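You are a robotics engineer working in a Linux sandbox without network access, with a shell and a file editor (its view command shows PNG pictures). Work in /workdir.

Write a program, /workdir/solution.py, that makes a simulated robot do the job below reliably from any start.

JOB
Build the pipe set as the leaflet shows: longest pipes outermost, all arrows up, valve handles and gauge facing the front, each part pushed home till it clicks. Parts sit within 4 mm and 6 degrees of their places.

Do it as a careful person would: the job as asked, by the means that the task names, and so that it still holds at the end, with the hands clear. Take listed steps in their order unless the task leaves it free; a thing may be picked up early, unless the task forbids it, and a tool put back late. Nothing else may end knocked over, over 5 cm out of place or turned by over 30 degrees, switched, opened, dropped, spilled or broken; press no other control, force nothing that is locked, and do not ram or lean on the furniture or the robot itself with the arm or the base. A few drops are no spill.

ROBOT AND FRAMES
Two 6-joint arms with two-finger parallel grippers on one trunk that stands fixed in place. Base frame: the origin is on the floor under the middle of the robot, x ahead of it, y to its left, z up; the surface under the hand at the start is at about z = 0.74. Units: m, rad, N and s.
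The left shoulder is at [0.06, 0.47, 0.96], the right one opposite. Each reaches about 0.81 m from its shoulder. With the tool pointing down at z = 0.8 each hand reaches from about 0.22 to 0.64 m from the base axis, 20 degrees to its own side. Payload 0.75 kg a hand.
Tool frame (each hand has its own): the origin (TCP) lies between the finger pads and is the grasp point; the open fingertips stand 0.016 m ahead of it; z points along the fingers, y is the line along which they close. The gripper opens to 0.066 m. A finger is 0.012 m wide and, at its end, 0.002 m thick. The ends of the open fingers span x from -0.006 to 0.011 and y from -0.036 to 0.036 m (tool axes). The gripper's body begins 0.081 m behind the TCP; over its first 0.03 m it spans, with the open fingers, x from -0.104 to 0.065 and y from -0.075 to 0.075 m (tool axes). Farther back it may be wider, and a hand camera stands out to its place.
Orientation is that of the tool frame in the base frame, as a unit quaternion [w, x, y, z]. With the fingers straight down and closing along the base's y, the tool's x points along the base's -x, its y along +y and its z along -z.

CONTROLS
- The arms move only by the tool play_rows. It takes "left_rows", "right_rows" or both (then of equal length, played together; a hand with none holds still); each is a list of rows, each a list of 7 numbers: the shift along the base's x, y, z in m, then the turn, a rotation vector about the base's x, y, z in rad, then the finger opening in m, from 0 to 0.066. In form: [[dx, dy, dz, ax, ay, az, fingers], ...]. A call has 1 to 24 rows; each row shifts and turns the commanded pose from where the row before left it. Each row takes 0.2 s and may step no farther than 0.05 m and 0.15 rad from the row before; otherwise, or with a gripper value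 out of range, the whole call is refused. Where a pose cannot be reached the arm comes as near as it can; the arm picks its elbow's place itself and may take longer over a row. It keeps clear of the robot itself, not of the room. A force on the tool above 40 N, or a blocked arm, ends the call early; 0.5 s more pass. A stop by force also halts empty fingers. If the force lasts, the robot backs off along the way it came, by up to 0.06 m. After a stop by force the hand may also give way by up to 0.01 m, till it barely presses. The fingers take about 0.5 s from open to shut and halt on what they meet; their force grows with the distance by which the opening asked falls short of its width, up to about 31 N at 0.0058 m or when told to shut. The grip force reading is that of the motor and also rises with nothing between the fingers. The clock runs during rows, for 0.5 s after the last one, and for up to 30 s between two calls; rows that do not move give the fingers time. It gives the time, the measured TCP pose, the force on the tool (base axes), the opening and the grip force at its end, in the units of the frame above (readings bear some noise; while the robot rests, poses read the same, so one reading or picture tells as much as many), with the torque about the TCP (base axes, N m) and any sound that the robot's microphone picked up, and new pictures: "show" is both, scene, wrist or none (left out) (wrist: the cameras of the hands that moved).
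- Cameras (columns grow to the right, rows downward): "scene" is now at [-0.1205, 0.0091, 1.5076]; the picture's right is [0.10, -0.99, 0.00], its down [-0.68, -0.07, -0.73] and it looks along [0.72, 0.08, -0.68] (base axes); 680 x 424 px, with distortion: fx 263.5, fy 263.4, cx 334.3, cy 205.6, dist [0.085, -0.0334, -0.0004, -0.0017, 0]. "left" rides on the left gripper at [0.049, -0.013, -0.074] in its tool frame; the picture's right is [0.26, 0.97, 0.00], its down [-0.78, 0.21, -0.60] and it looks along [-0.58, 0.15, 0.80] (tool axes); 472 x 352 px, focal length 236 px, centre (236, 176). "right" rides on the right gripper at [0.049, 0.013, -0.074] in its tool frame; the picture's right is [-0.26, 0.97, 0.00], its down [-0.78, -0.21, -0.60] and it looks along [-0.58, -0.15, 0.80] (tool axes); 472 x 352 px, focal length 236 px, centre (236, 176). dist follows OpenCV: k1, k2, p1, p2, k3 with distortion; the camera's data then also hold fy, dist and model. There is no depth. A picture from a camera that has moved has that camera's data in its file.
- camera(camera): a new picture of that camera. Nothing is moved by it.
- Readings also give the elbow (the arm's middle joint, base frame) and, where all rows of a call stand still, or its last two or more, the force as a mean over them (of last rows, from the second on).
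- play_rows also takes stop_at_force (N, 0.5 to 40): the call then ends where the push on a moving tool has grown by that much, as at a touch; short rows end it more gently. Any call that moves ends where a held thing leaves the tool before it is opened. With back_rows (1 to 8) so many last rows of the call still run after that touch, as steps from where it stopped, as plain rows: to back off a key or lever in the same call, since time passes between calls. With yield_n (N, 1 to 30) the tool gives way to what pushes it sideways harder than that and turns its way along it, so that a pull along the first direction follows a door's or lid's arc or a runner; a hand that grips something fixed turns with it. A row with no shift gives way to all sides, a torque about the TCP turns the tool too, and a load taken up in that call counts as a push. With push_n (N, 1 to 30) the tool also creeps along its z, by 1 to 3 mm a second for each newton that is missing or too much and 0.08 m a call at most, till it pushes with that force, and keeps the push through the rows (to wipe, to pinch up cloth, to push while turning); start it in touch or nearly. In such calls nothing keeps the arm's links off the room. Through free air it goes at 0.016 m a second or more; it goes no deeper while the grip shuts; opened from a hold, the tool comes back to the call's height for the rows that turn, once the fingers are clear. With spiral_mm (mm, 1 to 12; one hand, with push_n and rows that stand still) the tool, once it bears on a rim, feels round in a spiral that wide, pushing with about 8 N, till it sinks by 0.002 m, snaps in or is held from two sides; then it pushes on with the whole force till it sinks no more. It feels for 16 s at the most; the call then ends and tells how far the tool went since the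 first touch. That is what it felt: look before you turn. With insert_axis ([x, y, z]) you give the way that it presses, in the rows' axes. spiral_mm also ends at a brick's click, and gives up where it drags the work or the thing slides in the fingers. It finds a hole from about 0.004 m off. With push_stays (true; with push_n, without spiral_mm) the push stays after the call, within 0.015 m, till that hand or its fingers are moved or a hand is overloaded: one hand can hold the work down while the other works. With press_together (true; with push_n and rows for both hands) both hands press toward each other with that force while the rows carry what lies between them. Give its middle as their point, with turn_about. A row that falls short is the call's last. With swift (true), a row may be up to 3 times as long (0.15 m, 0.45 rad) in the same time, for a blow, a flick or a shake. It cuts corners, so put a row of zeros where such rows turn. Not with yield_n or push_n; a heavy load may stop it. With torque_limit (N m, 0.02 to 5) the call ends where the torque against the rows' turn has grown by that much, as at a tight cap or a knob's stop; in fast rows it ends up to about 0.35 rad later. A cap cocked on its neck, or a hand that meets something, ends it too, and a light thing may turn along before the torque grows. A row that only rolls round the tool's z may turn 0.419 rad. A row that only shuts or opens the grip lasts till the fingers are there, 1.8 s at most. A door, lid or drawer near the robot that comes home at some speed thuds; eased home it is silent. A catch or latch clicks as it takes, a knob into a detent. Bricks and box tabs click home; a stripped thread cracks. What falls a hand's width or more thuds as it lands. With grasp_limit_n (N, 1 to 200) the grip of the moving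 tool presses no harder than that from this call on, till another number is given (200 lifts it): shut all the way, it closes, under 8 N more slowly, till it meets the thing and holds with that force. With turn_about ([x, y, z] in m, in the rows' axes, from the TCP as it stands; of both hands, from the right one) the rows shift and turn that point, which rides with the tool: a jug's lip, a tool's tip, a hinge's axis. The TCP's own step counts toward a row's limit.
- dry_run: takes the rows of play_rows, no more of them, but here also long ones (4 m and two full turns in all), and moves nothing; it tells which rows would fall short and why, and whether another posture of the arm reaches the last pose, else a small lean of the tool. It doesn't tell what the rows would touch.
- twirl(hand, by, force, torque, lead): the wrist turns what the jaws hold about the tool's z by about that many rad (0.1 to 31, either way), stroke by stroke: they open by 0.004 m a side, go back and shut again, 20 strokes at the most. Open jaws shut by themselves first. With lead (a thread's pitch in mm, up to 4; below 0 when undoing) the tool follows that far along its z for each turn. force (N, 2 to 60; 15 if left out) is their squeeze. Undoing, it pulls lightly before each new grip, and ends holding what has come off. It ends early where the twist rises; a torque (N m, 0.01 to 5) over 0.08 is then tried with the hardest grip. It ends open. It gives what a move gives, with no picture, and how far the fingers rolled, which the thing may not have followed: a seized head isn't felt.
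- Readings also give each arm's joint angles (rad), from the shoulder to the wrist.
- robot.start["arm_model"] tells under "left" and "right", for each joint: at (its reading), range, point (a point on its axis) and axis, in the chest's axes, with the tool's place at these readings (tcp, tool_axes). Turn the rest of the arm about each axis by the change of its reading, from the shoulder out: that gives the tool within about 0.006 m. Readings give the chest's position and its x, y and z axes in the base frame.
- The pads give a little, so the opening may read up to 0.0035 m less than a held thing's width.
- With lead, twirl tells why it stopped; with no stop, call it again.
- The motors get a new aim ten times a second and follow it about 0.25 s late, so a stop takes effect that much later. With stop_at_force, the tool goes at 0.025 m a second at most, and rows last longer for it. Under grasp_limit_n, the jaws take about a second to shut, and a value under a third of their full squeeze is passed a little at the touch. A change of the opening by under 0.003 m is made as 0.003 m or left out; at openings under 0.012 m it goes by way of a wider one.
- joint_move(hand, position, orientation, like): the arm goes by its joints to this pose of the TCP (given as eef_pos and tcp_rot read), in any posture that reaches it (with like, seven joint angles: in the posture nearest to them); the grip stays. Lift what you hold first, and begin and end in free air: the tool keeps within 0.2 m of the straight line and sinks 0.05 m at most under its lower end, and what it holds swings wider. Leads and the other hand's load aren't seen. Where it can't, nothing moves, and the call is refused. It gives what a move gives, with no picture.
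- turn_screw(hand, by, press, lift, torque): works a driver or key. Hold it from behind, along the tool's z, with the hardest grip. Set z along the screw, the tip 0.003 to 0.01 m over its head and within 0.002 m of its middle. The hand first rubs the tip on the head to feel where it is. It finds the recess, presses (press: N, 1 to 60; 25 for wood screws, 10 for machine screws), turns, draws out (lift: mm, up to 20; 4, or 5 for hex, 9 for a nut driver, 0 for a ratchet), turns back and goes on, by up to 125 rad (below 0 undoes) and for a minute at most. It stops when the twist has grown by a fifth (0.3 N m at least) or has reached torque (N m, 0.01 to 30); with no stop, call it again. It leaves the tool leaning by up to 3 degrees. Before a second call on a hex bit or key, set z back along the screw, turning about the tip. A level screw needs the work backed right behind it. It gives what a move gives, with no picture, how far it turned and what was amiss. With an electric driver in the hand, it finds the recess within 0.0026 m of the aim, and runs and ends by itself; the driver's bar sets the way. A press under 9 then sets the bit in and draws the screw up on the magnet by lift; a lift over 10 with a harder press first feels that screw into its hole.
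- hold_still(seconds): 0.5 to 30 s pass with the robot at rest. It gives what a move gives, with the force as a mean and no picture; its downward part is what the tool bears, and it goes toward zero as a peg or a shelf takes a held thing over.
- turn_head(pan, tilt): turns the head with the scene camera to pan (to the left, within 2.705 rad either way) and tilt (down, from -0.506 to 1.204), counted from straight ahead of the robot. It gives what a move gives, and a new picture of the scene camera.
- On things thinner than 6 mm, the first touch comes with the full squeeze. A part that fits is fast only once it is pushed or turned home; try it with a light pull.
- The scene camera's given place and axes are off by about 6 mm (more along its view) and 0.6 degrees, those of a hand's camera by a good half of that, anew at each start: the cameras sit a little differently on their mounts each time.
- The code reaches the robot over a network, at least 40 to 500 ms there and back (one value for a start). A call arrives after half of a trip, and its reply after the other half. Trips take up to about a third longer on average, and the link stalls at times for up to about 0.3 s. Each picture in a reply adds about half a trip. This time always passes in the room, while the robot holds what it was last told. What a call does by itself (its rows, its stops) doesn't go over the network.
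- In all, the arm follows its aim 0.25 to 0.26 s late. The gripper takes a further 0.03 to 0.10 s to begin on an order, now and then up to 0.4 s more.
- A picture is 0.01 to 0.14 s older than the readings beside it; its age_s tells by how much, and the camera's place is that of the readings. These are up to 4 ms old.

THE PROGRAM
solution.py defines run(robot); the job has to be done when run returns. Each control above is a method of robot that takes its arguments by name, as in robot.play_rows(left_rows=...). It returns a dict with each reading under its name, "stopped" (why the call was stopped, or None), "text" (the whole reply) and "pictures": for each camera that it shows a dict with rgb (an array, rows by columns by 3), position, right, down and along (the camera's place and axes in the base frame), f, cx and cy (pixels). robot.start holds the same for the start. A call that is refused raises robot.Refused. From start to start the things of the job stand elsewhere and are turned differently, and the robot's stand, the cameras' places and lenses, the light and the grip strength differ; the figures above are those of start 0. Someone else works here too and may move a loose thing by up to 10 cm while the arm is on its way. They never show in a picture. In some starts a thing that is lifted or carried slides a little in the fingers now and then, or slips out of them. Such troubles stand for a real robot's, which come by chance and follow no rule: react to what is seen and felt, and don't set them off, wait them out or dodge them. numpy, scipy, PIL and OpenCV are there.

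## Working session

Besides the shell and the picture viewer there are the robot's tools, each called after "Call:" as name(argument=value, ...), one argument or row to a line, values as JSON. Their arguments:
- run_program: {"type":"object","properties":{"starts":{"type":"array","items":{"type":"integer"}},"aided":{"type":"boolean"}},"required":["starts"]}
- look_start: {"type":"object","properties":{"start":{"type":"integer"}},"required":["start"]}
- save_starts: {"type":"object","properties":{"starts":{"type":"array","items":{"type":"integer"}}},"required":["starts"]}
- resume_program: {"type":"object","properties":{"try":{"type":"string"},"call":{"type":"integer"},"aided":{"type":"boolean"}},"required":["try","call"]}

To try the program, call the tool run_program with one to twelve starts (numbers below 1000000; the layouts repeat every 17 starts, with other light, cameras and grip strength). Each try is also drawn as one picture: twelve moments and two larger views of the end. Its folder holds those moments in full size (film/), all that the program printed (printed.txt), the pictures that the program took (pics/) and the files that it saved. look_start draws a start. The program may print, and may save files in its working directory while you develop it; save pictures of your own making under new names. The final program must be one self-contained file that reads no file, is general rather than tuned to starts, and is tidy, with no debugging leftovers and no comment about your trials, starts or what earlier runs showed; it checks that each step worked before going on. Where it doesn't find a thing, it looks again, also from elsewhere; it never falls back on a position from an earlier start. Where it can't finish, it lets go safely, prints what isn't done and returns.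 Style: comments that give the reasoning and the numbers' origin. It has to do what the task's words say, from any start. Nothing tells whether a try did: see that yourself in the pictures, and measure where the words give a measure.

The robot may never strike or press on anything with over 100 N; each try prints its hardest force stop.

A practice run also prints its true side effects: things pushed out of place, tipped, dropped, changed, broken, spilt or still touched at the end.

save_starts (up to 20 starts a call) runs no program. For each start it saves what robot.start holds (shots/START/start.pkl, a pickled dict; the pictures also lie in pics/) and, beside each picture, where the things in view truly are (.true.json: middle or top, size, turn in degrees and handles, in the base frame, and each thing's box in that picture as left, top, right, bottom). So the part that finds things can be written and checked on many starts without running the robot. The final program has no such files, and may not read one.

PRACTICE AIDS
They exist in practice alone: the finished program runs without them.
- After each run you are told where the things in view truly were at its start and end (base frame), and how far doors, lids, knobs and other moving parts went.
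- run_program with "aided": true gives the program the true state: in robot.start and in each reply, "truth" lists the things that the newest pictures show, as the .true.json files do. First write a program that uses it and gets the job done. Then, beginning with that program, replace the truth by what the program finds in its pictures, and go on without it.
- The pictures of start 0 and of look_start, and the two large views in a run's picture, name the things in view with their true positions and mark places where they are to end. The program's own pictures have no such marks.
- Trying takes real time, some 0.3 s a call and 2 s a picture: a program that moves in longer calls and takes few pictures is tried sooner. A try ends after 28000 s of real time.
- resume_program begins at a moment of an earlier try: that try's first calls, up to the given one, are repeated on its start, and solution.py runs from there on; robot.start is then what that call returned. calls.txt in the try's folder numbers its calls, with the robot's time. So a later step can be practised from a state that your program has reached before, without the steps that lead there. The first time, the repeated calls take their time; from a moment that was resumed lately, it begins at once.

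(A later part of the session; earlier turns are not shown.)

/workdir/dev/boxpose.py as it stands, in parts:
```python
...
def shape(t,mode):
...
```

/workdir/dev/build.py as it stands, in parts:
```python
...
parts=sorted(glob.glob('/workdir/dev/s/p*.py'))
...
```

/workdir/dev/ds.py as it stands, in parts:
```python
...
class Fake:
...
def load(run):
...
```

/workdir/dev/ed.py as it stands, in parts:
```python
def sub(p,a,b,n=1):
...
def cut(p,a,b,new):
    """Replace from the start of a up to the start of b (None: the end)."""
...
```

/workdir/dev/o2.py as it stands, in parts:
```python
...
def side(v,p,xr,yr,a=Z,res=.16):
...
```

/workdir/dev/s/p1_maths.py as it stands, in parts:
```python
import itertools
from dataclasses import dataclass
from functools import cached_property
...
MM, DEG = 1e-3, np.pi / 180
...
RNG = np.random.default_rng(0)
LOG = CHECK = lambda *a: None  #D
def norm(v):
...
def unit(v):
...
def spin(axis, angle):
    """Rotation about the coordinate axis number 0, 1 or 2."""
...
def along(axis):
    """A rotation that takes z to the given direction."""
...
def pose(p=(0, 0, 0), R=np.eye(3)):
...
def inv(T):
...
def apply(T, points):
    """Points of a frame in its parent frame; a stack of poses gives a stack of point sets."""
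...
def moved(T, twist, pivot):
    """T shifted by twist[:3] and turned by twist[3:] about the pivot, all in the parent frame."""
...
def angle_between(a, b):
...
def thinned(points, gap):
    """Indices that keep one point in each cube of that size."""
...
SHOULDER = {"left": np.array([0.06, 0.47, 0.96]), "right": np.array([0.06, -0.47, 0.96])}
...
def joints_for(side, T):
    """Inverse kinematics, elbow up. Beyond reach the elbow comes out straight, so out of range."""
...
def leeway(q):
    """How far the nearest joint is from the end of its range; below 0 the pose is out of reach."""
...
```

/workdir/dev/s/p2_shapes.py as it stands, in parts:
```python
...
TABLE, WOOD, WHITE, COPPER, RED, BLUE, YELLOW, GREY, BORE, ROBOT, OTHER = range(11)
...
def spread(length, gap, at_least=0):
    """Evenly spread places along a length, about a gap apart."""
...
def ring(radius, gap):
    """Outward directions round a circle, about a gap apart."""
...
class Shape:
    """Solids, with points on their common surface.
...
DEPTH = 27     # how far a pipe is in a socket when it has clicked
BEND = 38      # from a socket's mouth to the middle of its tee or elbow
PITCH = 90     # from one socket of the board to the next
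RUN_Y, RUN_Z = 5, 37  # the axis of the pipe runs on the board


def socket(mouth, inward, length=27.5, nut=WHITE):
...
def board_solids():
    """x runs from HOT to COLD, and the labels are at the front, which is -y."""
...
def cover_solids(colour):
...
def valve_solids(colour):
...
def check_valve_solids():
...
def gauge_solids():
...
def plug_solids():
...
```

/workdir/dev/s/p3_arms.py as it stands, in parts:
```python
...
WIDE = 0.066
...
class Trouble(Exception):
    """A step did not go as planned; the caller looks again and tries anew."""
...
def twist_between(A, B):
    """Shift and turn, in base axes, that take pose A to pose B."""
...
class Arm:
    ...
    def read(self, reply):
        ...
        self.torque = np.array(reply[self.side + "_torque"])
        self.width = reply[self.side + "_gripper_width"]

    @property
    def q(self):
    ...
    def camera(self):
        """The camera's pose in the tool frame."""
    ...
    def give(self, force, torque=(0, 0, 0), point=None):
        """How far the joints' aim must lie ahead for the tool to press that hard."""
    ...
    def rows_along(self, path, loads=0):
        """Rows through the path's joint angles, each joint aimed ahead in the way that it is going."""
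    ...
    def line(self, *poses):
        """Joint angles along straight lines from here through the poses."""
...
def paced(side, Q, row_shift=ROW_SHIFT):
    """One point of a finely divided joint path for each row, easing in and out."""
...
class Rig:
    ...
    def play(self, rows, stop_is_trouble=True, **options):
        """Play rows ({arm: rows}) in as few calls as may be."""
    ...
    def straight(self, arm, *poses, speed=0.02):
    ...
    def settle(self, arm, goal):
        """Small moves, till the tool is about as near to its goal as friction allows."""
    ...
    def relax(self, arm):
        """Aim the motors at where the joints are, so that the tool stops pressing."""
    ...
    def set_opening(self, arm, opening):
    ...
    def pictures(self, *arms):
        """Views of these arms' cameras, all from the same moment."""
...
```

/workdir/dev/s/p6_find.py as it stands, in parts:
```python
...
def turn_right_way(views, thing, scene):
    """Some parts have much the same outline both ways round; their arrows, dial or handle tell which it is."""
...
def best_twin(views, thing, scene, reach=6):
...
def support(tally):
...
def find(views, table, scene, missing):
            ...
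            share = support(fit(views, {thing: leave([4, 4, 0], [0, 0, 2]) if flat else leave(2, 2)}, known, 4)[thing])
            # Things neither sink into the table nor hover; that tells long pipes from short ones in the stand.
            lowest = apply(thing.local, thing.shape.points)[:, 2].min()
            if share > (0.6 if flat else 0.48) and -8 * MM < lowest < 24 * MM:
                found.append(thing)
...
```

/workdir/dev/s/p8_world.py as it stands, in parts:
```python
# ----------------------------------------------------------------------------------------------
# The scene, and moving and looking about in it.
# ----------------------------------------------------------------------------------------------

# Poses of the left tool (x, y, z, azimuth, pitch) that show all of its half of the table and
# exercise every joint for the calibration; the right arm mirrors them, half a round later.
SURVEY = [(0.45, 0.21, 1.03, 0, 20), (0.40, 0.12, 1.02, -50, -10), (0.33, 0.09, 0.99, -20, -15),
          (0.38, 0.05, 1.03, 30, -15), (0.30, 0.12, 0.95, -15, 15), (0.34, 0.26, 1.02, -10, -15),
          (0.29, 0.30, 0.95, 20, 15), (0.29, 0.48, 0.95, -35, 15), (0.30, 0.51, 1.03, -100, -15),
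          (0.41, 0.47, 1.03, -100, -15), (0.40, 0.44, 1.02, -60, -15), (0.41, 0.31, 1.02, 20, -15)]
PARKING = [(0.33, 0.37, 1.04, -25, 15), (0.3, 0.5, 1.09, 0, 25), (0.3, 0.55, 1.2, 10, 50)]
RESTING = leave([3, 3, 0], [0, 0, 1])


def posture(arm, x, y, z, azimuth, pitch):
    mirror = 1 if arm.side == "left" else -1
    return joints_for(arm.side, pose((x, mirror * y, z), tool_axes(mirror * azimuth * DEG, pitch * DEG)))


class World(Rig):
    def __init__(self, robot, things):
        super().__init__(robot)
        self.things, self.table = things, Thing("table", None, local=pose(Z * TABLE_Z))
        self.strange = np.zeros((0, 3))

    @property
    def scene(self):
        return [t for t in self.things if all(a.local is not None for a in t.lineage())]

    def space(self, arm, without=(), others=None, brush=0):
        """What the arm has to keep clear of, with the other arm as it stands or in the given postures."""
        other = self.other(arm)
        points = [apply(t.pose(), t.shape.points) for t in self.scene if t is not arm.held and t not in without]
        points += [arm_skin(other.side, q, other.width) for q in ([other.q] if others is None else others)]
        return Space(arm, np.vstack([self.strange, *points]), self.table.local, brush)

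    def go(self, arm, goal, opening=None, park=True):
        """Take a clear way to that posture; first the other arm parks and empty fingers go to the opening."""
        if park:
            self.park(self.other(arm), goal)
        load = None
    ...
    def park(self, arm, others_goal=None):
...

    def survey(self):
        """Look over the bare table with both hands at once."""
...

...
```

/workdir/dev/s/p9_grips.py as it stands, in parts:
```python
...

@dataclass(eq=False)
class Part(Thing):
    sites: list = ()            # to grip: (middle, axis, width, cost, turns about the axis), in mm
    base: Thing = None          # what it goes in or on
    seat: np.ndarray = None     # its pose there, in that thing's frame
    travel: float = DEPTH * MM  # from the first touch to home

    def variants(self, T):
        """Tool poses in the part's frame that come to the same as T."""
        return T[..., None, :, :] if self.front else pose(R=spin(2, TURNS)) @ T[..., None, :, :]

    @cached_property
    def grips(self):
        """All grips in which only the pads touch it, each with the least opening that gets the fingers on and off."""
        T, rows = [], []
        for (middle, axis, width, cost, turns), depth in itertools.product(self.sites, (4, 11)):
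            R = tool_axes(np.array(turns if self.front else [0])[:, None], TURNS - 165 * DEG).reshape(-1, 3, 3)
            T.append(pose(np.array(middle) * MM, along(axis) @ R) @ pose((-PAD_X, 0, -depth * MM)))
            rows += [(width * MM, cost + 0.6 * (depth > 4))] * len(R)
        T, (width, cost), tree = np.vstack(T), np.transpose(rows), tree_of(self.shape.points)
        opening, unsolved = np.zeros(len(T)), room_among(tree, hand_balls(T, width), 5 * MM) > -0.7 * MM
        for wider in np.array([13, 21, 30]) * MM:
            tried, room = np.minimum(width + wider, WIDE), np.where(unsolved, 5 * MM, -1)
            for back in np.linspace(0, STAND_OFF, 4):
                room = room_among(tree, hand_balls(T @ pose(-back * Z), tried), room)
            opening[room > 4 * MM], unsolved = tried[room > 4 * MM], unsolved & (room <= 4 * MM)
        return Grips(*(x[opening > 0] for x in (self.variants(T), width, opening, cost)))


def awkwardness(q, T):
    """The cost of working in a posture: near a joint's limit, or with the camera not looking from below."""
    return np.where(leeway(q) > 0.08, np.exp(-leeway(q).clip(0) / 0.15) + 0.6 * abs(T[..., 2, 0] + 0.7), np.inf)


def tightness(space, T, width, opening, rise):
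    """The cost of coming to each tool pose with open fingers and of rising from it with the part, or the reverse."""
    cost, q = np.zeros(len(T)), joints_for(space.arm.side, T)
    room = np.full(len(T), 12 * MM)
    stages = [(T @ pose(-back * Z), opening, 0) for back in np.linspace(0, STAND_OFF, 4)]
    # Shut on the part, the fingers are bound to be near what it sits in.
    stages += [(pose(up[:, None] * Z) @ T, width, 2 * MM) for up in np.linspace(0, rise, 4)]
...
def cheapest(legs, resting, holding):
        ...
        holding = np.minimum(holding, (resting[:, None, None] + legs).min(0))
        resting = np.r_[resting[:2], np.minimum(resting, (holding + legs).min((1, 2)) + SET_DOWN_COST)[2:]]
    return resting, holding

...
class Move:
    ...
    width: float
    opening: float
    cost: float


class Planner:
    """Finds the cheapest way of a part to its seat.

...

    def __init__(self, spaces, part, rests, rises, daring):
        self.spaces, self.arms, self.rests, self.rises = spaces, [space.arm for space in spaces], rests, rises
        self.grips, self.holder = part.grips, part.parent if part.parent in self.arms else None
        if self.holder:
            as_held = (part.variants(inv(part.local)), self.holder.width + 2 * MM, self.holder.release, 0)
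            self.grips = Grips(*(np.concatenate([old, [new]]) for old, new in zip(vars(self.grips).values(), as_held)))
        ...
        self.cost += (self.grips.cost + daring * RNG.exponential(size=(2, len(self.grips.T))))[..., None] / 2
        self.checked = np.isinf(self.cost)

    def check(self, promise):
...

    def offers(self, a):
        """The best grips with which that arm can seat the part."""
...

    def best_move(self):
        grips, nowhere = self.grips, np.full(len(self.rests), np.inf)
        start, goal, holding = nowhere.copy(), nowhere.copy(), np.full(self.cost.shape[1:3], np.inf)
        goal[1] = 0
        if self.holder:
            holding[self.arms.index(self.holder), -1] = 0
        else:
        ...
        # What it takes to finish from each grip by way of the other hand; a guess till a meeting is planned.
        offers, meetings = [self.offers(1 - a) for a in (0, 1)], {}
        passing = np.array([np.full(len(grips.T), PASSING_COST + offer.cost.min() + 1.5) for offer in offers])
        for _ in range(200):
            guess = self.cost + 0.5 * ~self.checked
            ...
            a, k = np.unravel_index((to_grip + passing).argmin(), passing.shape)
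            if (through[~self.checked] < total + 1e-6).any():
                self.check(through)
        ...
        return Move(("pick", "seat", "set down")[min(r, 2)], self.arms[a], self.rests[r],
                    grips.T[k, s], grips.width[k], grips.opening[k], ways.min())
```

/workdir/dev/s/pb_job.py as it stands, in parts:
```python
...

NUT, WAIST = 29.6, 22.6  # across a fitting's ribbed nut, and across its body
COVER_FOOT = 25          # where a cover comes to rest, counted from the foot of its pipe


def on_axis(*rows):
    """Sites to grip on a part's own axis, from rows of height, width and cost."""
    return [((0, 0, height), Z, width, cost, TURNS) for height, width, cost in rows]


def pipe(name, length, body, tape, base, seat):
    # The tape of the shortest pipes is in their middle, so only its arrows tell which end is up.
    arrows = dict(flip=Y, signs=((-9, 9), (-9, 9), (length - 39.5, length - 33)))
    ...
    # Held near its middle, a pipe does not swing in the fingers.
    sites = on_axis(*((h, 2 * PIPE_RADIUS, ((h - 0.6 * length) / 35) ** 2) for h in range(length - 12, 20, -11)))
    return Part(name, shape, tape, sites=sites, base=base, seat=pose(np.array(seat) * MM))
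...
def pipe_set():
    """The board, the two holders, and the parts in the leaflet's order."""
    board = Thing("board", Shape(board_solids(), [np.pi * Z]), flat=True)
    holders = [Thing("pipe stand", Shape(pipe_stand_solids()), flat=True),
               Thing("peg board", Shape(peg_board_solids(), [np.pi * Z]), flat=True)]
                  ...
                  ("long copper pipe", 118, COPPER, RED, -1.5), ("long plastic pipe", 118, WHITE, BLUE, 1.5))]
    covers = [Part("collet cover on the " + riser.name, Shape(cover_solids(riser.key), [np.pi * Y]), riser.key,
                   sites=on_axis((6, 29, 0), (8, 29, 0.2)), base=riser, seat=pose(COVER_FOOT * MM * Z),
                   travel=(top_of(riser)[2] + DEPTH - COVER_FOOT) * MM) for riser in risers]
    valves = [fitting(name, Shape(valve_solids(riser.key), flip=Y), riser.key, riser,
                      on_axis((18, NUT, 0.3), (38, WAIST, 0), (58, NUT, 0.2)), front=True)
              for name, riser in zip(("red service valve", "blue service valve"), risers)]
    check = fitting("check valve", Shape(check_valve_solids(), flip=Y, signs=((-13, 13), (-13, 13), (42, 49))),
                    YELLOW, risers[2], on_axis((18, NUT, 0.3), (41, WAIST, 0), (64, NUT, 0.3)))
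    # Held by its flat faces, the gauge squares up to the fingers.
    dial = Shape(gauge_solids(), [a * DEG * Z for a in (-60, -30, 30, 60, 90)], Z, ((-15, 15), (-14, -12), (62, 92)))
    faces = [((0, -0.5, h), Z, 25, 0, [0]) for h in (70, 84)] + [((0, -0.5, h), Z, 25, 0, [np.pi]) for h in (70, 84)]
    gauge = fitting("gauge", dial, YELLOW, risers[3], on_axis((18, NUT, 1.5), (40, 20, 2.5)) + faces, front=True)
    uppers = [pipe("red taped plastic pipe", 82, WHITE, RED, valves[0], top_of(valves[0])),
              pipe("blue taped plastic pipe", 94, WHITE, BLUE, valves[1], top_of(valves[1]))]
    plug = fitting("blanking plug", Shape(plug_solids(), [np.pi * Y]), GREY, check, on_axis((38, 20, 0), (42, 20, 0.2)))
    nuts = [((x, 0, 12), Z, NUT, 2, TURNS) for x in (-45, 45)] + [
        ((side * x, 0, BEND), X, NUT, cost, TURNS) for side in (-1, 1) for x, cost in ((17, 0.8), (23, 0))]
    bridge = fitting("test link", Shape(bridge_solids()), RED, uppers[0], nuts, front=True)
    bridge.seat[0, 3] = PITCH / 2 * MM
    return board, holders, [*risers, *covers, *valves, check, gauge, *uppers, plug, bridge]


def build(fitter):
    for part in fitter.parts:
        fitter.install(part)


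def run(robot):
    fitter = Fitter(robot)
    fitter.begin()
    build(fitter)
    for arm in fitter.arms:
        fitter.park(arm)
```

```bash
cd /workdir/dev && python3 - <<'E'
from ed import *
# ---------- grips
cut('s/p9_grips.py','@dataclass(eq=False)\nclass Part','def awkwardness','''@dataclass(eq=False)
class Part(Thing):
    sites: list = ()            # to grip: (middle, lines along which the fingers may close, width, cost), in mm
    base: Thing = None          # what it goes in or on
    seat: np.ndarray = None     # its pose there, in that thing's frame
    travel: float = DEPTH * MM  # from the first touch to home

    def variants(self, T):
        """Tool poses in the part's frame that come to the same as T."""
        return T[..., None, :, :] if self.front else pose(R=spin(2, TURNS)) @ T[..., None, :, :]

    @cached_property
    def grips(self):
        return self.find_grips(TURNS, (4, 11))

    @cached_property
    def fine_grips(self):
        return self.find_grips(spread(2 * np.pi, 6 * DEG), (5, 10, 13))

    def find_grips(self, pitches, depths):
        """All grips in which only the pads touch it, each with the least opening that gets the fingers on and off.

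        A depth tells how far ahead of the TCP the site lies; the nearer to the fingertips, the less sure the hold.
        """
        T, rows = [], []
        for (middle, lines, width, cost), depth in itertools.product(self.sites, depths):
            R = np.vstack([along(line) @ spin(0, np.pi / 2) @ spin(1, pitches) for line in lines])
            T.append(pose(np.array(middle) * MM, R) @ pose((-PAD_X, 0, -depth * MM)))
            rows += [(width * MM, cost + ((depth - 4) / 9) ** 2)] * len(R)
        T, (width, cost), tree = np.vstack(T), np.transpose(rows), tree_of(self.shape.points)
        if not self.front:
            T = pose(R=spin(2, RNG.uniform(0, TURNS[1], len(T)))) @ T  # so that their variants fill each other's gaps
        opening, unsolved = np.zeros(len(T)), room_among(tree, hand_balls(T, width), 5 * MM) > -0.7 * MM
        for wider in np.array([13, 21, 30]) * MM:
            tried, room = np.minimum(width + wider, WIDE), np.where(unsolved, 5 * MM, -1)
            for back in np.linspace(0, STAND_OFF, 4):
                room = room_among(tree, hand_balls(T @ pose(-back * Z), tried), room)
            opening[room > 4 * MM], unsolved = tried[room > 4 * MM], unsolved & (room <= 4 * MM)
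        return Grips(*(x[opening > 0] for x in (self.variants(T), width, opening, cost)))


''')
sub('s/p9_grips.py','np.exp(-leeway(q).clip(0) / 0.15) + 0.6','2 * np.exp(-leeway(q).clip(0) / 0.14) + 0.6')
cut('s/p9_grips.py','    def __init__(self, spaces, part, rests, rises, daring):','        if self.holder:\n            as_held','''    def __init__(self, spaces, part, rests, rises, daring=0):
        self.spaces, self.arms, self.rests, self.rises = spaces, [space.arm for space in spaces], rests, rises
        self.grips = part.fine_grips if spaces[0].brush else part.grips
        self.holder = part.parent if part.parent in self.arms else None
''')
sub('s/p9_grips.py','''        self.checked = np.isinf(self.cost)
''','''        # At the seat, the hand's own camera should see what the part goes in.
        for a, arm in enumerate(self.arms):
            mouth = apply(inv(self.grips.T @ arm.camera()), -0.025 * Z)
            self.cost[1, a] += 1.5 * (abs(mouth[..., :2]) > (0.9, 0.68) * mouth[..., 2:]).any(-1)
        self.checked = np.isinf(self.cost)
''')
sub('s/p9_grips.py','''    def offers(self, a):''','''    def picking_cost(self):
        """The cost of the best grip where the part is now."""
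        only = np.where(np.arange(len(self.rests)) == 0, 0, np.inf)[:, None, None, None]
        while not self.checked[0].flat[self.cost[0].argmin()]:
            self.check(self.cost + only)
        return self.cost[0].min()

    def offers(self, a):''')
sub('s/p9_grips.py','''    def best_move(self):
''','''    def best_move(self, aside=False):
        """The first move of the cheapest way to the seat, or aside to any of the other rests."""
''')
sub('s/p9_grips.py','''        goal[1] = 0
        if self.holder:
            holding''','''        goal[np.s_[2:] if aside else 1] = 0
        if self.holder:
            holding''')
sub('s/p9_grips.py','''        offers, meetings = [self.offers(1 - a) for a in (0, 1)], {}
        passing = np.array([np.full(len(grips.T), PASSING_COST + offer.cost.min() + 1.5) for offer in offers])
''','''        offers, meetings, passing = [] if aside else [self.offers(1), self.offers(0)], {}, np.full_like(holding, np.inf)
        for a, offer in enumerate(offers):
            passing[a] = PASSING_COST + offer.cost.min() + 1.5
''')
sub('s/p9_grips.py','''            if (through[~self.checked] < total + 1e-6).any():''','''            if np.isinf(total):
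                break
            if (through[~self.checked] < total + 1e-6).any():''')
sub('s/p9_grips.py','''        resting = np.r_[resting[:2], np.minimum(resting, (holding + legs).min((1, 2)) + SET_DOWN_COST)[2:]]''','''        resting = np.r_[resting[:2], np.minimum(resting, (holding + legs).min((1, 2)) + SET_DOWN_COST)[2:]]''')

# ---------- job
cut('s/pb_job.py','NUT, WAIST','def pipe(name','''NUT, WAIST = 29.6, 22.6  # across a fitting's ribbed nut, and across its body
COVER_FOOT = 22.5        # where a cover comes to rest, counted from the foot of its pipe
ROUND_Z, ROUND_X = spin(2, TURNS) @ Y, spin(0, TURNS) @ Y


def on_axis(lines, *rows):
    """Sites to grip on a part's own axis, from rows of height, width and cost."""
    return [((0, 0, height), lines, width, cost) for height, width, cost in rows]


''')
sub('s/pb_job.py','sites = on_axis(*((h,','sites = on_axis([Y], *((h,')
sub('s/pb_job.py','''    board = Thing("board", Shape(board_solids(), [np.pi * Z]), flat=True)
''','''    board = Part("board", Shape(board_solids(), [np.pi * Z]), front=True, flat=True,
                 sites=[((x, RUN_Y, RUN_Z + BEND - 18), ROUND_Z, NUT, 0) for x in (-PITCH / 2, PITCH / 2)])
''')
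cut('s/pb_job.py','    covers = [Part(','    bridge = fitting','''    covers = [Part("collet cover on the " + riser.name, Shape(cover_solids(riser.key), [np.pi * Y]), riser.key,
                   sites=on_axis([Y], (6, 29, 0), (8, 29, 0.2)), base=riser, seat=pose(COVER_FOOT * MM * Z),
                   travel=(top_of(riser)[2] + DEPTH - COVER_FOOT) * MM) for riser in risers]
    rolls = [a * DEG * Z for a in (-90, -60, -30, 30, 60, 90)]
    body = on_axis(ROUND_Z, (18, NUT, 0.3), (38, WAIST, 0), (58, NUT, 0.2)) + [((0, -6.3, 38), [Y, -Y], 35.3, 1.5)]
    valves = [fitting(name, Shape(valve_solids(riser.key), rolls, Y), riser.key, riser, body, front=True)
              for name, riser in zip(("red service valve", "blue service valve"), risers)]
    check = fitting("check valve", Shape(check_valve_solids(), flip=Y, signs=((-13, 13), (-13, 13), (42, 49))),
                    YELLOW, risers[2], on_axis([Y], (18, NUT, 0.3), (41, WAIST, 0), (64, NUT, 0.3)))
    # Held by its flat faces, the gauge squares up to the fingers.
    dial = Shape(gauge_solids(), rolls[1:], Z, ((-15, 15), (-14, -12), (62, 92)))
    faces = [((0, -0.5, height), [Y, -Y], 25, 0) for height in (70, 84)]
    gauge = fitting("gauge", dial, YELLOW, risers[3], on_axis(ROUND_Z, (18, NUT, 1.5), (40, 20, 2.5)) + faces, front=True)
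    uppers = [pipe("red taped plastic pipe", 82, WHITE, RED, valves[0], top_of(valves[0])),
              pipe("blue taped plastic pipe", 94, WHITE, BLUE, valves[1], top_of(valves[1]))]
    plug = fitting("blanking plug", Shape(plug_solids(), [np.pi * Y]), GREY, check,
                   on_axis([Y], (38, 20, 0), (42, 20, 0.2), (16, 15, 0.5)) + on_axis([Z, -Z], (24, 48, 2)))
    nuts = [((x, 0, 12), ROUND_Z, NUT, 2) for x in (-45, 45)] + [
        ((side * x, 0, BEND), ROUND_X, NUT, cost) for side in (-1, 1) for x, cost in ((17, 0.8), (23, 0))]
''')
cut('s/pb_job.py','def build(fitter):',None,'''def build(fitter):
    if not fitter.ready:  #D
        fitter.make_room()
    fitter.ready = True  #D
    for part in fitter.parts:
        try:  #D
            fitter.install(part)
        except Trouble as trouble:  #D
            LOG('GAVE UP', part.name, trouble)  #D
            fitter.recover()  #D
            if part.parent in fitter.arms:  #D
                fitter.install(part, aside=True)  #D


def run(robot):
    fitter = Fitter(robot)
    fitter.ready = False  #D
    fitter.begin()
    build(fitter)
    for arm in fitter.arms:
        fitter.park(arm)
''')

# ---------- world
sub('s/p8_world.py','''        self.strange = np.zeros((0, 3))
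''','''        self.strange = np.zeros((0, 3))
        self.doubtful = []  # things that seem not to be where they are thought to be
''')
sub('s/p8_world.py','''    def survey(self):''','''    def look_at(self, points, distance, count, liking):
        """So many pictures of the points, each from a new side, by the nearest empty hand that can."""
        views, middle = [], points.mean(0)

        def worth(d):
            return liking(d) * np.prod([np.sin(angle_between(d, v.eye - middle)) ** 2 for v in views], 0)

        for arm in sorted(self.arms, key=lambda a: norm(SHOULDER[a.side] - middle)):
            while len(views) < count and not arm.held:
                q, seen = self.viewpoint(arm, points, distance, worth, others=[])
                if seen < 0.4:
                    break
                self.go(arm, q)
                views += self.pictures(arm)
        return views

    def search(self, around):
        """Check the scene round a place; then go on over the table, nearest places first, till nothing is missing."""
        views, patch = [], 0.08 * ring(1, 0.5) + Z * (TABLE_Z + 0.04)
        for k, spot in enumerate([around[:2], *PATCHES[np.argsort(norm(PATCHES - around[:2]))]]):
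            views += self.look_at(patch + np.r_[spot, 0], 0.24, 2 if k else 3, lambda d: d[:, 2] > 0.7)
            if not views:
                continue
            loose = {t: t.local for t in self.scene if t.parent is self.table}
            tallies = fit(views, {t: RESTING if t.flat else leave(1.5, 2) for t in loose}, self.scene, 6,
                          slack={view: leave(1.5, 0.3) for view in views})
            for thing in loose:
                if tallies[thing][1] > 25 and support(tallies[thing]) < SEEN:
                    thing.local = None
            missing = [t for t in self.things if t.local is None]
            LOG('    search', k, len(views), [(t.name, tallies[t].round() if t in loose else None) for t in missing])  #D
            find(views, self.table, self.scene, missing)
            LOG('      found', [(t.name, t.centre() / MM) for t in missing if t.local is not None])  #D
            missing = [t for t in missing if t.local is None]
            if not missing:
                return
            # Till a board or holder is found, the arms keep clear of where it was.
            for thing in missing:
                thing.local = loose.get(thing) if thing.flat else None
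        raise Trouble("the %s is nowhere to be seen" % missing[0].name)

    def survey(self):''')
sub('s/p8_world.py','''RESTING = leave([3, 3, 0], [0, 0, 1])
''','''PATCHES = np.mgrid[0.33:0.6:0.25, -0.45:0.5:0.225].reshape(2, -1).T  # one picture of a search shows about that much
RESTING = leave([3, 3, 0], [0, 0, 1])
SEEN = 0.42  # the least support for a thing that is where it should be; things that are gone get about 0.2
''')

open('s/pa_work.py','w').write('''# ----------------------------------------------------------------------------------------------
# Picking up, setting down and pushing home.
# ----------------------------------------------------------------------------------------------

BACK = pose(-STAND_OFF * Z)
IN_HAND = leave([2.5, 1, 2.5], [3, 5, 3])  # the pads centre a part, but it may slide and swing between them
SLIPS = np.array([(0,) * 6, (6, 0, 0, 0, 0, 0), (0, 0, 6, 0, 0, 0), (0, 0, 0, 0, 12, 0)]) * leave(1, 1)
NEAR = 4 * MM                              # the last gap between a part and what it goes in
PUSHES = (12, 17, 21, 25, 29)              # a fitting clicks at 15 to 19 N, and the pads slip at about 24


def foot(part):
    return part.pose()[:3, 3]


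def miss(part):
    """How far the part's foot is from home, and how it is turned, in the axes of its seat."""
    return twist_between(np.eye(4), inv(part.base.pose() @ part.seat) @ part.pose())


def tool_at(part, gap):
    """The pose of the holding hand that has the part so far above its home."""
    return part.base.pose() @ pose(gap * Z) @ part.seat @ inv(part.local)


class Hands(World):
    def confirm(self, thing, tallies):
        """Doubt a thing if a fit found too few of the edges of it and of what sits in it."""
        tally = sum(tally for t, tally in tallies.items() if thing in t.lineage())
        LOG('      support', thing.name, tally.round(), support(tally))  #D
        if tally[1] > 25 and support(tally) < SEEN:
            self.doubtful.append(thing)
            raise Trouble("the %s is not where it was" % thing.name)

    def inspect(self, part):
        """Look closely at a part that is not held: is it still there, and which way round is it?"""
        T = part.pose()
        # From the side, so that its outline tells most, and with the handle or dial in view.
        views = self.look_at(apply(T, part.shape.points[::len(part.shape.points) // 40]), 0.09 + part.shape.radius, 2,
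                             lambda d: np.exp(-2 * (d @ T[:3, 2]) ** 2) * (1.3 - part.front * d @ T[:3, 1]) * (d[:, 2] > 0.25))
        if views:
            before = part.local
            best_twin(views, part, self.scene, 8)
            try:
                self.confirm(part, fit(views, {part: leave(2, 3)}, self.scene, 4))
            except Trouble:
                part.local = before
                raise
            if angle_between(T[:3, :3].ravel(), part.pose()[:3, :3].ravel()) > 0.3:
                part.clues = None
            turn_right_way(views, part, self.scene)
            LOG('    inspect', len(views), (part.centre() - apply(T, part.middle)) / MM, twist_between(T, part.pose())[3:] / DEG)  #D

    def grasp(self, part, move):
        """Shut the fingers on a part that rests. A last picture from the hand itself takes out the arm's own error."""
        arm, expected = move.arm, part.pose()
        view, = self.pictures(arm)
        self.confirm(part, fit([view], {part: RESTING if part.flat else leave(2, 2)}, self.scene, slack={view: 0}))
        goal = part.pose() @ move.grip
        LOG('    grasp', (part.centre() - apply(expected, part.middle)) / MM, twist_between(expected, part.pose())[3:] / DEG)  #D
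        arm.way_out, arm.release = goal @ BACK, move.opening
        self.straight(arm, goal @ pose(-0.03 * Z))
        self.straight(arm, goal, speed=0.01)
        self.settle(arm, goal)
        LOG('      at', twist_between(arm.T, goal) / leave(1, 1), arm.force)  #D
        self.set_opening(arm, 0)
        LOG('      width', arm.width / MM, move.width / MM, arm.squeeze)  #D
        if abs(arm.width + 2 * MM - move.width) > 4 * MM:
            self.doubtful.append(part)
            raise Trouble("the fingers missed it")
        arm.held, part.parent, part.local = part, arm, inv(move.grip)

    def let_go(self, arm, parent, T):
        """Open the fingers and draw them back; the part is then in that thing, at that pose."""
        self.relax(arm)
        arm.held.attach(parent, T)
        arm.held, arm.way_out = None, arm.T @ BACK
        self.set_opening(arm, arm.release)
        self.back_off(arm)

    def back_off(self, arm):
        goal, arm.way_out = arm.way_out, None
        self.straight(arm, goal, speed=0.015)

    def refit_held(self, views, part):
        """Fit a held part as it is thought to be and as it may have slipped, and keep the best."""
        tried, before = [], part.local
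        for slip in np.vstack([SLIPS, -SLIPS[1:]]):
            part.local = moved(before, slip, np.zeros(3))
            found, due = fit(views, {part: IN_HAND}, self.scene, 10, slack={views[0]: 0})[part]
            tried.append((found - 0.35 * due + 4 * (not slip.any()), part.local, found, due))
        part.local = max(tried, key=lambda t: t[0])[1]
        LOG('    in hand', (apply(part.local, part.middle) - apply(before, part.middle)) / MM, twist_between(before, part.local)[3:] / DEG, np.round([t[0] for t in tried]), np.round(max(tried, key=lambda t: t[0])[2:]))  #D

    def look_in_hand(self, arm):
        self.refit_held(self.pictures(arm), arm.held)

    def pick(self, part, move):
        arm = move.arm
        self.go(arm, joints_for(arm.side, move.place @ move.grip @ BACK), move.opening)
        self.grasp(part, move)
        arm.way_out = pose(move.rise * Z) @ arm.T
        self.back_off(arm)
        self.look_in_hand(arm)

    def take_over(self, part, move):
        arm, giver = move.arm, self.other(move.arm)
        self.go(giver, joints_for(giver.side, move.place @ inv(part.local)))
        self.look_in_hand(giver)
        self.go(arm, joints_for(arm.side, part.pose() @ move.grip @ BACK), move.opening, park=False)
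        local = part.local
        part.attach(self.table)
        try:
            self.grasp(part, move)
        except Trouble:
            part.parent, part.local = giver, local
            raise
        arm.way_out = None
        self.let_go(giver, arm, part.pose())
        self.look_in_hand(arm)

    def set_down(self, part, move):
        arm, part.local = move.arm, inv(move.grip)
        self.go(arm, joints_for(arm.side, pose(LIFT * Z) @ move.place @ move.grip))
        self.look_in_hand(arm)
        goal = move.place @ inv(part.local)
        arm.way_out = arm.T
        self.straight(arm, pose(0.01 * Z) @ goal)
        self.straight(arm, pose(-4 * MM * Z) @ goal, speed=0.004)  # the soft joints make a touch of that
        LOG('    set down', twist_between(arm.T, goal) / leave(1, 1), arm.force)  #D
        self.let_go(arm, self.table, move.place)

    def watch(self, arm, part):
        """Bring the other hand's camera to see the joint from another side. Gives the arms that look."""
        other, T = self.other(arm), part.pose()
        points = apply(T, np.vstack([part.shape.points[::len(part.shape.points) // 12],
                                     *(8 * MM * ring(1, 1) + z * Z for z in (0, -HOVER, -HOVER - 0.015))]))
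        own = unit((apply(arm.T, arm.camera()[:3, 3]) - foot(part)) * [1, 1, 0])
        descent = joints_for(arm.side, pose(-np.linspace(0, part.travel + HOVER, 3)[:, None] * Z) @ arm.T)

        def liking(d):
            across = 1.05 - (unit(d * [1, 1, 0]) @ own) ** 2
            return across * np.exp(-((d[:, 2] - 0.3) / 0.45) ** 2) * (1.6 - part.front * d @ T[:3, 1])

        q, seen = self.viewpoint(other, points, 0.13, liking, descent)
        LOG('    watch', seen)  #D
        if seen < 0.3:
            return [arm]
        self.go(other, q, park=False)
        return [arm, other]

    def measure(self, views, part):
        """Fit the held part and what it goes in. The holding arm's camera is taken as right, so its error drops out."""
        board = part.base.lineage()[-2]
        free = {part: IN_HAND, part.base: leave(0.4, 0.5), board: leave([3, 3, 2], [0.3, 0.3, 0.7])}
        before = {t: t.local for t in free}  #D
        tallies = fit(views, free, self.scene, 10, slack=dict(zip(views, (0, leave(2.5, 0.4)))))
        LOG('    measure', *[(np.r_[apply(t.local, t.middle) - apply(b, t.middle), twist_between(b, t.local)[3:]] / leave(1, 1), round(support(tallies[t]), 2)) for t, b in before.items()])  #D
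        self.confirm(board, tallies)

    def line_up(self, arms, part):
        """From hovering over the seat, come down to a small gap, in line with it."""
        views = self.pictures(*arms)
        self.refit_held(views[:1], part)
        self.measure(views, part)
        self.refit_held(views, part)
        turn_right_way(views, part, self.scene)
        LOG('    miss', miss(part) / leave(1, 1))  #D
        if norm(miss(part)[3:]) > 25 * DEG:
            raise Trouble("it is held another way than planned")
        for _ in range(4):
            # Coming down to the gap leaves the joints' friction as it will be on the way in.
            self.straight(arms[0], tool_at(part, part.travel + 0.012), tool_at(part, part.travel + NEAR), speed=0.005)
            self.measure(self.pictures(*arms), part)
            LOG('    miss', miss(part) / leave(1, 1))  #D
            if norm(miss(part)[:2]) < 1.1 * MM and norm(miss(part)[3:]) < 1.5 * DEG:
                break

    def lower(self, arm, part):
        """Go down by stages. A socket's rim is met at once and a cover's lip 12 mm later, so check after each."""
        def down_to(gap):
            self.play({arm: arm.rows_along(paced(arm.side, arm.line(tool_at(part, gap)), 0.005))})
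            LOG('    down', round(gap / MM), miss(part) / leave(1, 1), arm.force)  #D
            return miss(part)[2]

        for aim, needed in part.travel - np.array([(9, 4), (22, 16)]) * MM:
            if down_to(aim) > needed:
                # Widening circles with a light touch let it slip in.
                circles = spin(2, np.arange(24) * 50 * DEG)[..., 0] * np.linspace(1, 4, 24)[:, None] - 4 * Z
                self.play({arm: arm.rows_along(joints_for(arm.side, pose(circles * MM) @ tool_at(part, miss(part)[2])))})
                LOG('    wiggled', miss(part) / leave(1, 1), arm.force)  #D
                if down_to(aim) > needed:
                    raise Trouble("it caught on the rim")
        down_to(0)

    def seat(self, part, move):
        arm, part.local = move.arm, inv(move.grip)
        self.go(arm, joints_for(arm.side, tool_at(part, part.travel + HOVER)))
        arms = self.watch(arm, part)
        arm.way_out = arm.T
        self.line_up(arms, part)
        del self.sounds[:]
        self.lower(arm, part)
        home = joints_for(arm.side, tool_at(part, 0))
        for force in PUSHES:
            if self.sounds or miss(part)[2] < -5 * MM:
                break
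            self.play({arm: arm.rows_along([home] * 3, arm.give(-force * Z, point=foot(part)))})
            LOG('    push', force, miss(part) / leave(1, 1), arm.force)  #D
        LOG('    end', self.sounds or 'NO CLICK')  #D
        self.let_go(arm, part.base, part.base.pose() @ part.seat)
        views = self.pictures(*arms)  #D
        board = part.base.lineage()[-2]  #D
        fit(views, {board: leave([3, 3, 2], [0.3, 0.3, 0.7])}, [t for t in self.scene if t is not part], 10, slack=dict(zip(views, (0, leave(2.5, 0.4)))))  #D
        tallies = fit(views, {part: leave([1, 1, 4], [2, 2, 4]), board: leave(1, 0.3)}, self.scene, 10, slack=dict(zip(views, (0, leave(2.5, 0.4)))))  #D
        LOG('    check', miss(part) / leave(1, 1), support(tallies[part]))  #D

    def recover(self):
        """Get both hands out of tight spots, and find out what they still hold."""
        for arm in self.arms:
            if arm.held and arm.width < 5 * MM:
                # It has slipped out, and will lie about beneath the hand.
                part, arm.held = arm.held, None
                part.attach(self.table, pose(np.r_[part.centre()[:2], TABLE_Z]))
                self.doubtful.append(part)
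            if not arm.held and arm.opening == 0:
                self.set_opening(arm, max(arm.release, arm.width + 0.012))
            if arm.way_out is not None:
                self.back_off(arm)


# ----------------------------------------------------------------------------------------------
# Deciding what to do next.
# ----------------------------------------------------------------------------------------------

HARD = 2.8           # a pick that costs more has little room for the hand, or is at the end of the arm's reach
SOCKET_REACH = 0.68  # farther from a shoulder, the hand must be too level to hold a cover taken from the table
SLIDE = 0.2


class Fitter(Hands):
    def __init__(self, robot):
        self.board, holders, self.parts = pipe_set()
        super().__init__(robot, [self.board, *holders, *self.parts])

    def begin(self):
        self.take_in(self.survey())
        if len(self.scene) < len(self.things):
            self.search(np.array([0.42, 0]))

    @property
    def loose(self):
        return [part for part in self.parts if part.parent is self.table and part.local is not None]

    @contextmanager
    def supposing(self, places):
        """For the time being, have things in other places: {thing: (parent, pose there)}."""
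        before = {thing: (thing.parent, thing.local) for thing in places}
        try:
            for thing, place in places.items():
                thing.parent, thing.local = place
            yield
        finally:
            for thing, place in before.items():
                thing.parent, thing.local = place

    def free_spots(self, part):
        """Places on the near side of the table with room for a part and a hand, well spread."""
        points = np.vstack([self.strange, *(apply(t.pose(), t.shape.points[::3]) for t in self.scene if t is not part)])
        grid = np.mgrid[0.27:0.48:0.02, -0.45:0.45:0.02].reshape(2, -1).T
        gap = tree_of(points[:, :2]).query(grid)[0] - norm(part.shape.points[:, :2]).max()
        worth, spots = np.where(gap > 0.02, np.minimum(gap, 0.07) - 0.08 * abs(grid[:, 1]) + 1, 0), []
        while worth.any() and len(spots) < 10:
            spots.append(np.r_[grid[worth.argmax()], 0])
            worth[norm(grid - spots[-1][:2]) < 0.08] = 0
        return spots

    def rise(self, part):
        """How far a part must be lifted to come free; one that has dropped onto its seat has the farthest to go."""
        on_seat = norm(miss(part)[:2]) < 0.01 and abs(miss(part)[2]) < part.travel
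        return max(LIFT, on_seat * (part.travel + HOVER - miss(part)[2]))

    def next_move(self, part, aside, daring):
        turns = spin(2, TURNS[::3])
        for brush in np.array([0, 2, 4, 6]) * MM:
            spaces = [self.space(arm, [part], [], brush) for arm in self.arms]
            rests = [part.pose(), part.base.pose() @ part.seat]
            # Straight to its seat if that is easy; else by way of standing it up; else by way of laying it down, too.
            for ways in ([], turns if part.front else turns[:1], turns @ spin(0, -np.pi / 2))[aside:]:
                for spot, R in itertools.product(self.free_spots(part) if len(ways) else [], ways):
                    rests.append(self.table.local @ pose(spot - Z * (part.shape.points @ R[2]).min(), R))
                rises = np.r_[self.rise(part), part.travel + HOVER, [LIFT] * (len(rests) - 2)]
                planner = Planner(spaces, part, np.array(rests), rises, daring)
                if not planner.holder and np.isinf(planner.picking_cost()):
                    break
                move = planner.best_move(aside)
                if move.cost < (np.inf if len(ways) else SET_DOWN_COST + 3):
                    LOG('    brush', brush / MM) if brush else 0  #D
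                    return move
        raise Trouble("neither hand can take it to its place")

    def difficulty(self, part, without=()):
        """What it costs to pick the part up, were those things not there; up to twice what counts as hard."""
        spaces = [self.space(arm, [part, *without], []) for arm in self.arms]
        return min(Planner(spaces, part, np.array([part.pose()] * 2), np.array([LIFT] * 2)).picking_cost(), 2 * HARD)

    def in_the_way(self, part):
        """A loose neighbour that makes it hard to pick the part up, and is itself easier to take."""
        cost = self.difficulty(part)
        for other in sorted(self.loose, key=lambda p: norm(p.centre() - part.centre()))[1:4] if cost > HARD else ():
            if self.difficulty(part, [other]) < cost - 1 and self.difficulty(other) < cost - 1:
                return other

    def better_board_place(self):
        """Where the board should go if a socket is out of reach or it bars the way to a part; else None."""
        board, now = self.board, self.board.local
        barred = [part for part in self.loose if self.difficulty(part, self.loose) > 1.5 * HARD
                  and self.difficulty(part, [*self.loose, board]) < 1.5 * HARD]
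        twists = np.vstack([np.zeros(6), RNG.uniform(-1, 1, (4000, 6)) * RNG.uniform(0, 1, (4000, 1)) * leave([SLIDE / MM] * 2 + [0], [0, 0, 25])])
        places = moved(now, twists, now[:3, 3])
        sockets = apply(self.table.local @ places, [part.seat[:3, 3] for part in self.parts if part.base is board])
        reach = np.min([norm((sockets - shoulder)[..., :2]) for shoulder in SHOULDER.values()], 0).max(1)
        if not barred and reach[0] < SOCKET_REACH + 0.01:
            return None

        def gaps(T, things):
            """The least gap between the board's outline and each thing, seen from above."""
            beyond = [abs(apply(inv(self.table.local @ T), p[thinned(p * [1, 1, 0], 8 * MM)])[:, :2]) - BOARD_HALF for p in things]
            return np.array([b.max(1).min() for b in beyond])

        others = [apply(t.pose(), t.shape.points) for t in self.scene if board not in t.lineage()] + [self.strange] * (len(self.strange) > 0)
        others = [p[thinned(p * [1, 1, 0], 8 * MM)] for p in others]
        least = np.minimum(gaps(now, others) - MM, 8 * MM)
        costs, tried = 100 * np.maximum(reach - SOCKET_REACH, 0) + norm(twists * [8, 8, 0, 0, 0, 2]), []
        for k in np.argsort(costs + (len(barred) > 0) * RNG.uniform(0, 2, len(costs)) * (costs > costs[0])):
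            if all((gaps(moved(now, share * twists[k], now[:3, 3]), others) > least).all() for share in (1, 0.75, 0.5, 0.25)):
                with self.supposing({board: (self.table, places[k])}):
                    crowding = np.exp(-gaps(places[k], others) / 0.015).sum()
                    tried.append((costs[k] + crowding + sum(self.difficulty(part, self.loose) for part in barred), k))
            if len(tried) > 60:
                break
        LOG('  board', [p.name for p in barred], reach[0], sorted(tried)[:3], twists[min(tried)[1]] / leave(1, 1), reach[min(tried)[1]])  #D
        return self.table.local @ places[min(tried)[1]] if min(tried)[1] else None

    def slide_board(self, goal):
        """Draw the board over the table by one of its inner sockets."""
        board = self.board
        spaces = [self.space(arm, [board], []) for arm in self.arms]
        move = Planner(spaces, board, np.array([board.pose(), goal, goal]), np.zeros(3)).best_move(aside=True)
        if np.isinf(move.cost):
            raise Trouble("neither hand can slide the board")
        arm = move.arm
        LOG('BOARD slide', arm.side, move.cost)  #D
        self.go(arm, joints_for(arm.side, move.place @ move.grip @ BACK), move.opening)
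        self.grasp(board, move)
        try:
            self.straight(arm, goal @ move.grip, speed=0.008)
            LOG('    slid', twist_between(arm.T, goal @ move.grip) / leave(1, 1), arm.force)  #D
        finally:
            self.let_go(arm, self.table, board.pose())
            self.put_straight()
        self.search(board.centre())

    def make_room(self):
        """Before anything is built, see to it that each part can be taken and seated when its turn comes."""
        CHECK(self)  #D
        goal = self.better_board_place()
        if goal is not None:
            self.slide_board(goal)
        # Of two covers of one colour, the one nearer to the outer pipe goes there.
        for inner, outer in itertools.combinations(self.parts, 2):
            if inner.shape is outer.shape:
                with self.supposing({outer.base: (self.board, outer.base.seat)}):
                    if norm(inner.centre() - outer.base.centre()) < norm(outer.centre() - outer.base.centre()):
                        inner.local, outer.local = outer.local, inner.local
        for k, part in enumerate(self.parts):
            with self.supposing({done: (done.base, done.seat) for done in self.parts[:k]}):
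                later = self.difficulty(part)
            if later > HARD and self.difficulty(part, self.loose) < later - 1:
                with self.supposing({done: (done.base, done.seat) for done in self.parts[:k]}):
                    barred = self.difficulty(part, self.loose) > later - 1
                if barred:
                    self.install(part, aside=True)

    def put_straight(self):
        """Undo what the last fit bent to suit one arm."""
        T = self.board.local
        self.board.local = pose(T[:3, 3] * [1, 1, 0], spin(2, np.arctan2(T[1, 0], T[0, 0])))
        for done in (part for part in self.parts if part.parent is part.base):
            done.local = done.seat

    def install(self, part, aside=False):
        """Bring one part to its seat, or aside to a free spot, a move at a time, planning anew after each."""
        failures, cleared = 0, aside
        while part.parent is not part.base:
            CHECK(self)  #D
            try:
                self.recover()
                self.put_straight()
                while self.doubtful:
                    thing = self.doubtful.pop()
                    if thing.parent is self.table:
                        self.search(thing.centre())
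                if part.parent is self.table:
                    self.inspect(part)
                    neighbour, cleared = not cleared and self.in_the_way(part), True
                    if neighbour:
                        self.install(neighbour, aside=True)
                        continue
                move = self.next_move(part, aside, 0.4 * failures)
                T = move.place @ move.grip  #D
                LOG(part.name.upper(), 'ASIDE' * aside, move.kind, move.arm.side, move.cost, 'pitch', round(np.degrees(np.arctan2(-T[2, 0], -T[2, 2]))), 'at', apply(move.grip, [.003, 0, .004]) / MM, 'q', joints_for(move.arm.side, T))  #D
                getattr(self, move.kind.replace(" ", "_"))(part, move)
                if aside and move.kind == "set down":
                    return
            except Trouble as trouble:
                LOG('TROUBLE', trouble)  #D
                failures += 1
                if failures > 4 or part.local is None:
                    raise
''')
sub('s/p1_maths.py','from dataclasses','from contextlib import contextmanager\nfrom dataclasses')
sub('s/p3_arms.py','''        self.width = reply[self.side + "_gripper_width"]
''','''        self.width = reply[self.side + "_gripper_width"]
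        self.squeeze = reply[self.side + "_gripper_force"]  #D
''')
sub('s/p2_shapes.py','''RUN_Y, RUN_Z = 5, 37  # the axis of the pipe runs on the board
''','''RUN_Y, RUN_Z = 5, 37  # the axis of the pipe runs on the board
BOARD_HALF = np.array([205, 50]) * MM
''')
sub('s/p9_grips.py','''    opening: float
    cost: float


class Planner''','''    opening: float
    cost: float
    rise: float = 0


class Planner''')
sub('s/p9_grips.py','grips.opening[k], ways.min())','grips.opening[k], ways.min(), self.rises[r])')
sub('s/pb_job.py','''    covers = [Part("collet cover on the " + riser.name, Shape(cover_solids(riser.key), [np.pi * Y]), riser.key,''','''    rings = {colour: Shape(cover_solids(colour), [np.pi * Y]) for colour in (RED, BLUE)}
    covers = [Part("collet cover on the " + riser.name, rings[riser.key], riser.key,''')
sub('s/p6_find.py','''            # Things neither sink into the table nor hover; that tells long pipes from short ones in the stand.
            lowest = apply(thing.local, thing.shape.points)[:, 2].min()
            if share > (0.6 if flat else 0.48) and -8 * MM < lowest < 24 * MM:''','''            # Things neither sink into the table nor hover; that tells long pipes from short ones in the stand.
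            lowest = apply(thing.local, thing.shape.points)[:, 2].min()
            if share > (0.6 if flat else 0.48) and -8 * MM < lowest < (24 * MM if share < 0.7 or lowest < 45 * MM else 1):''')
E
python3 build.py
cat > t16.py <<'E'
from t15 import *
def loadf(k):
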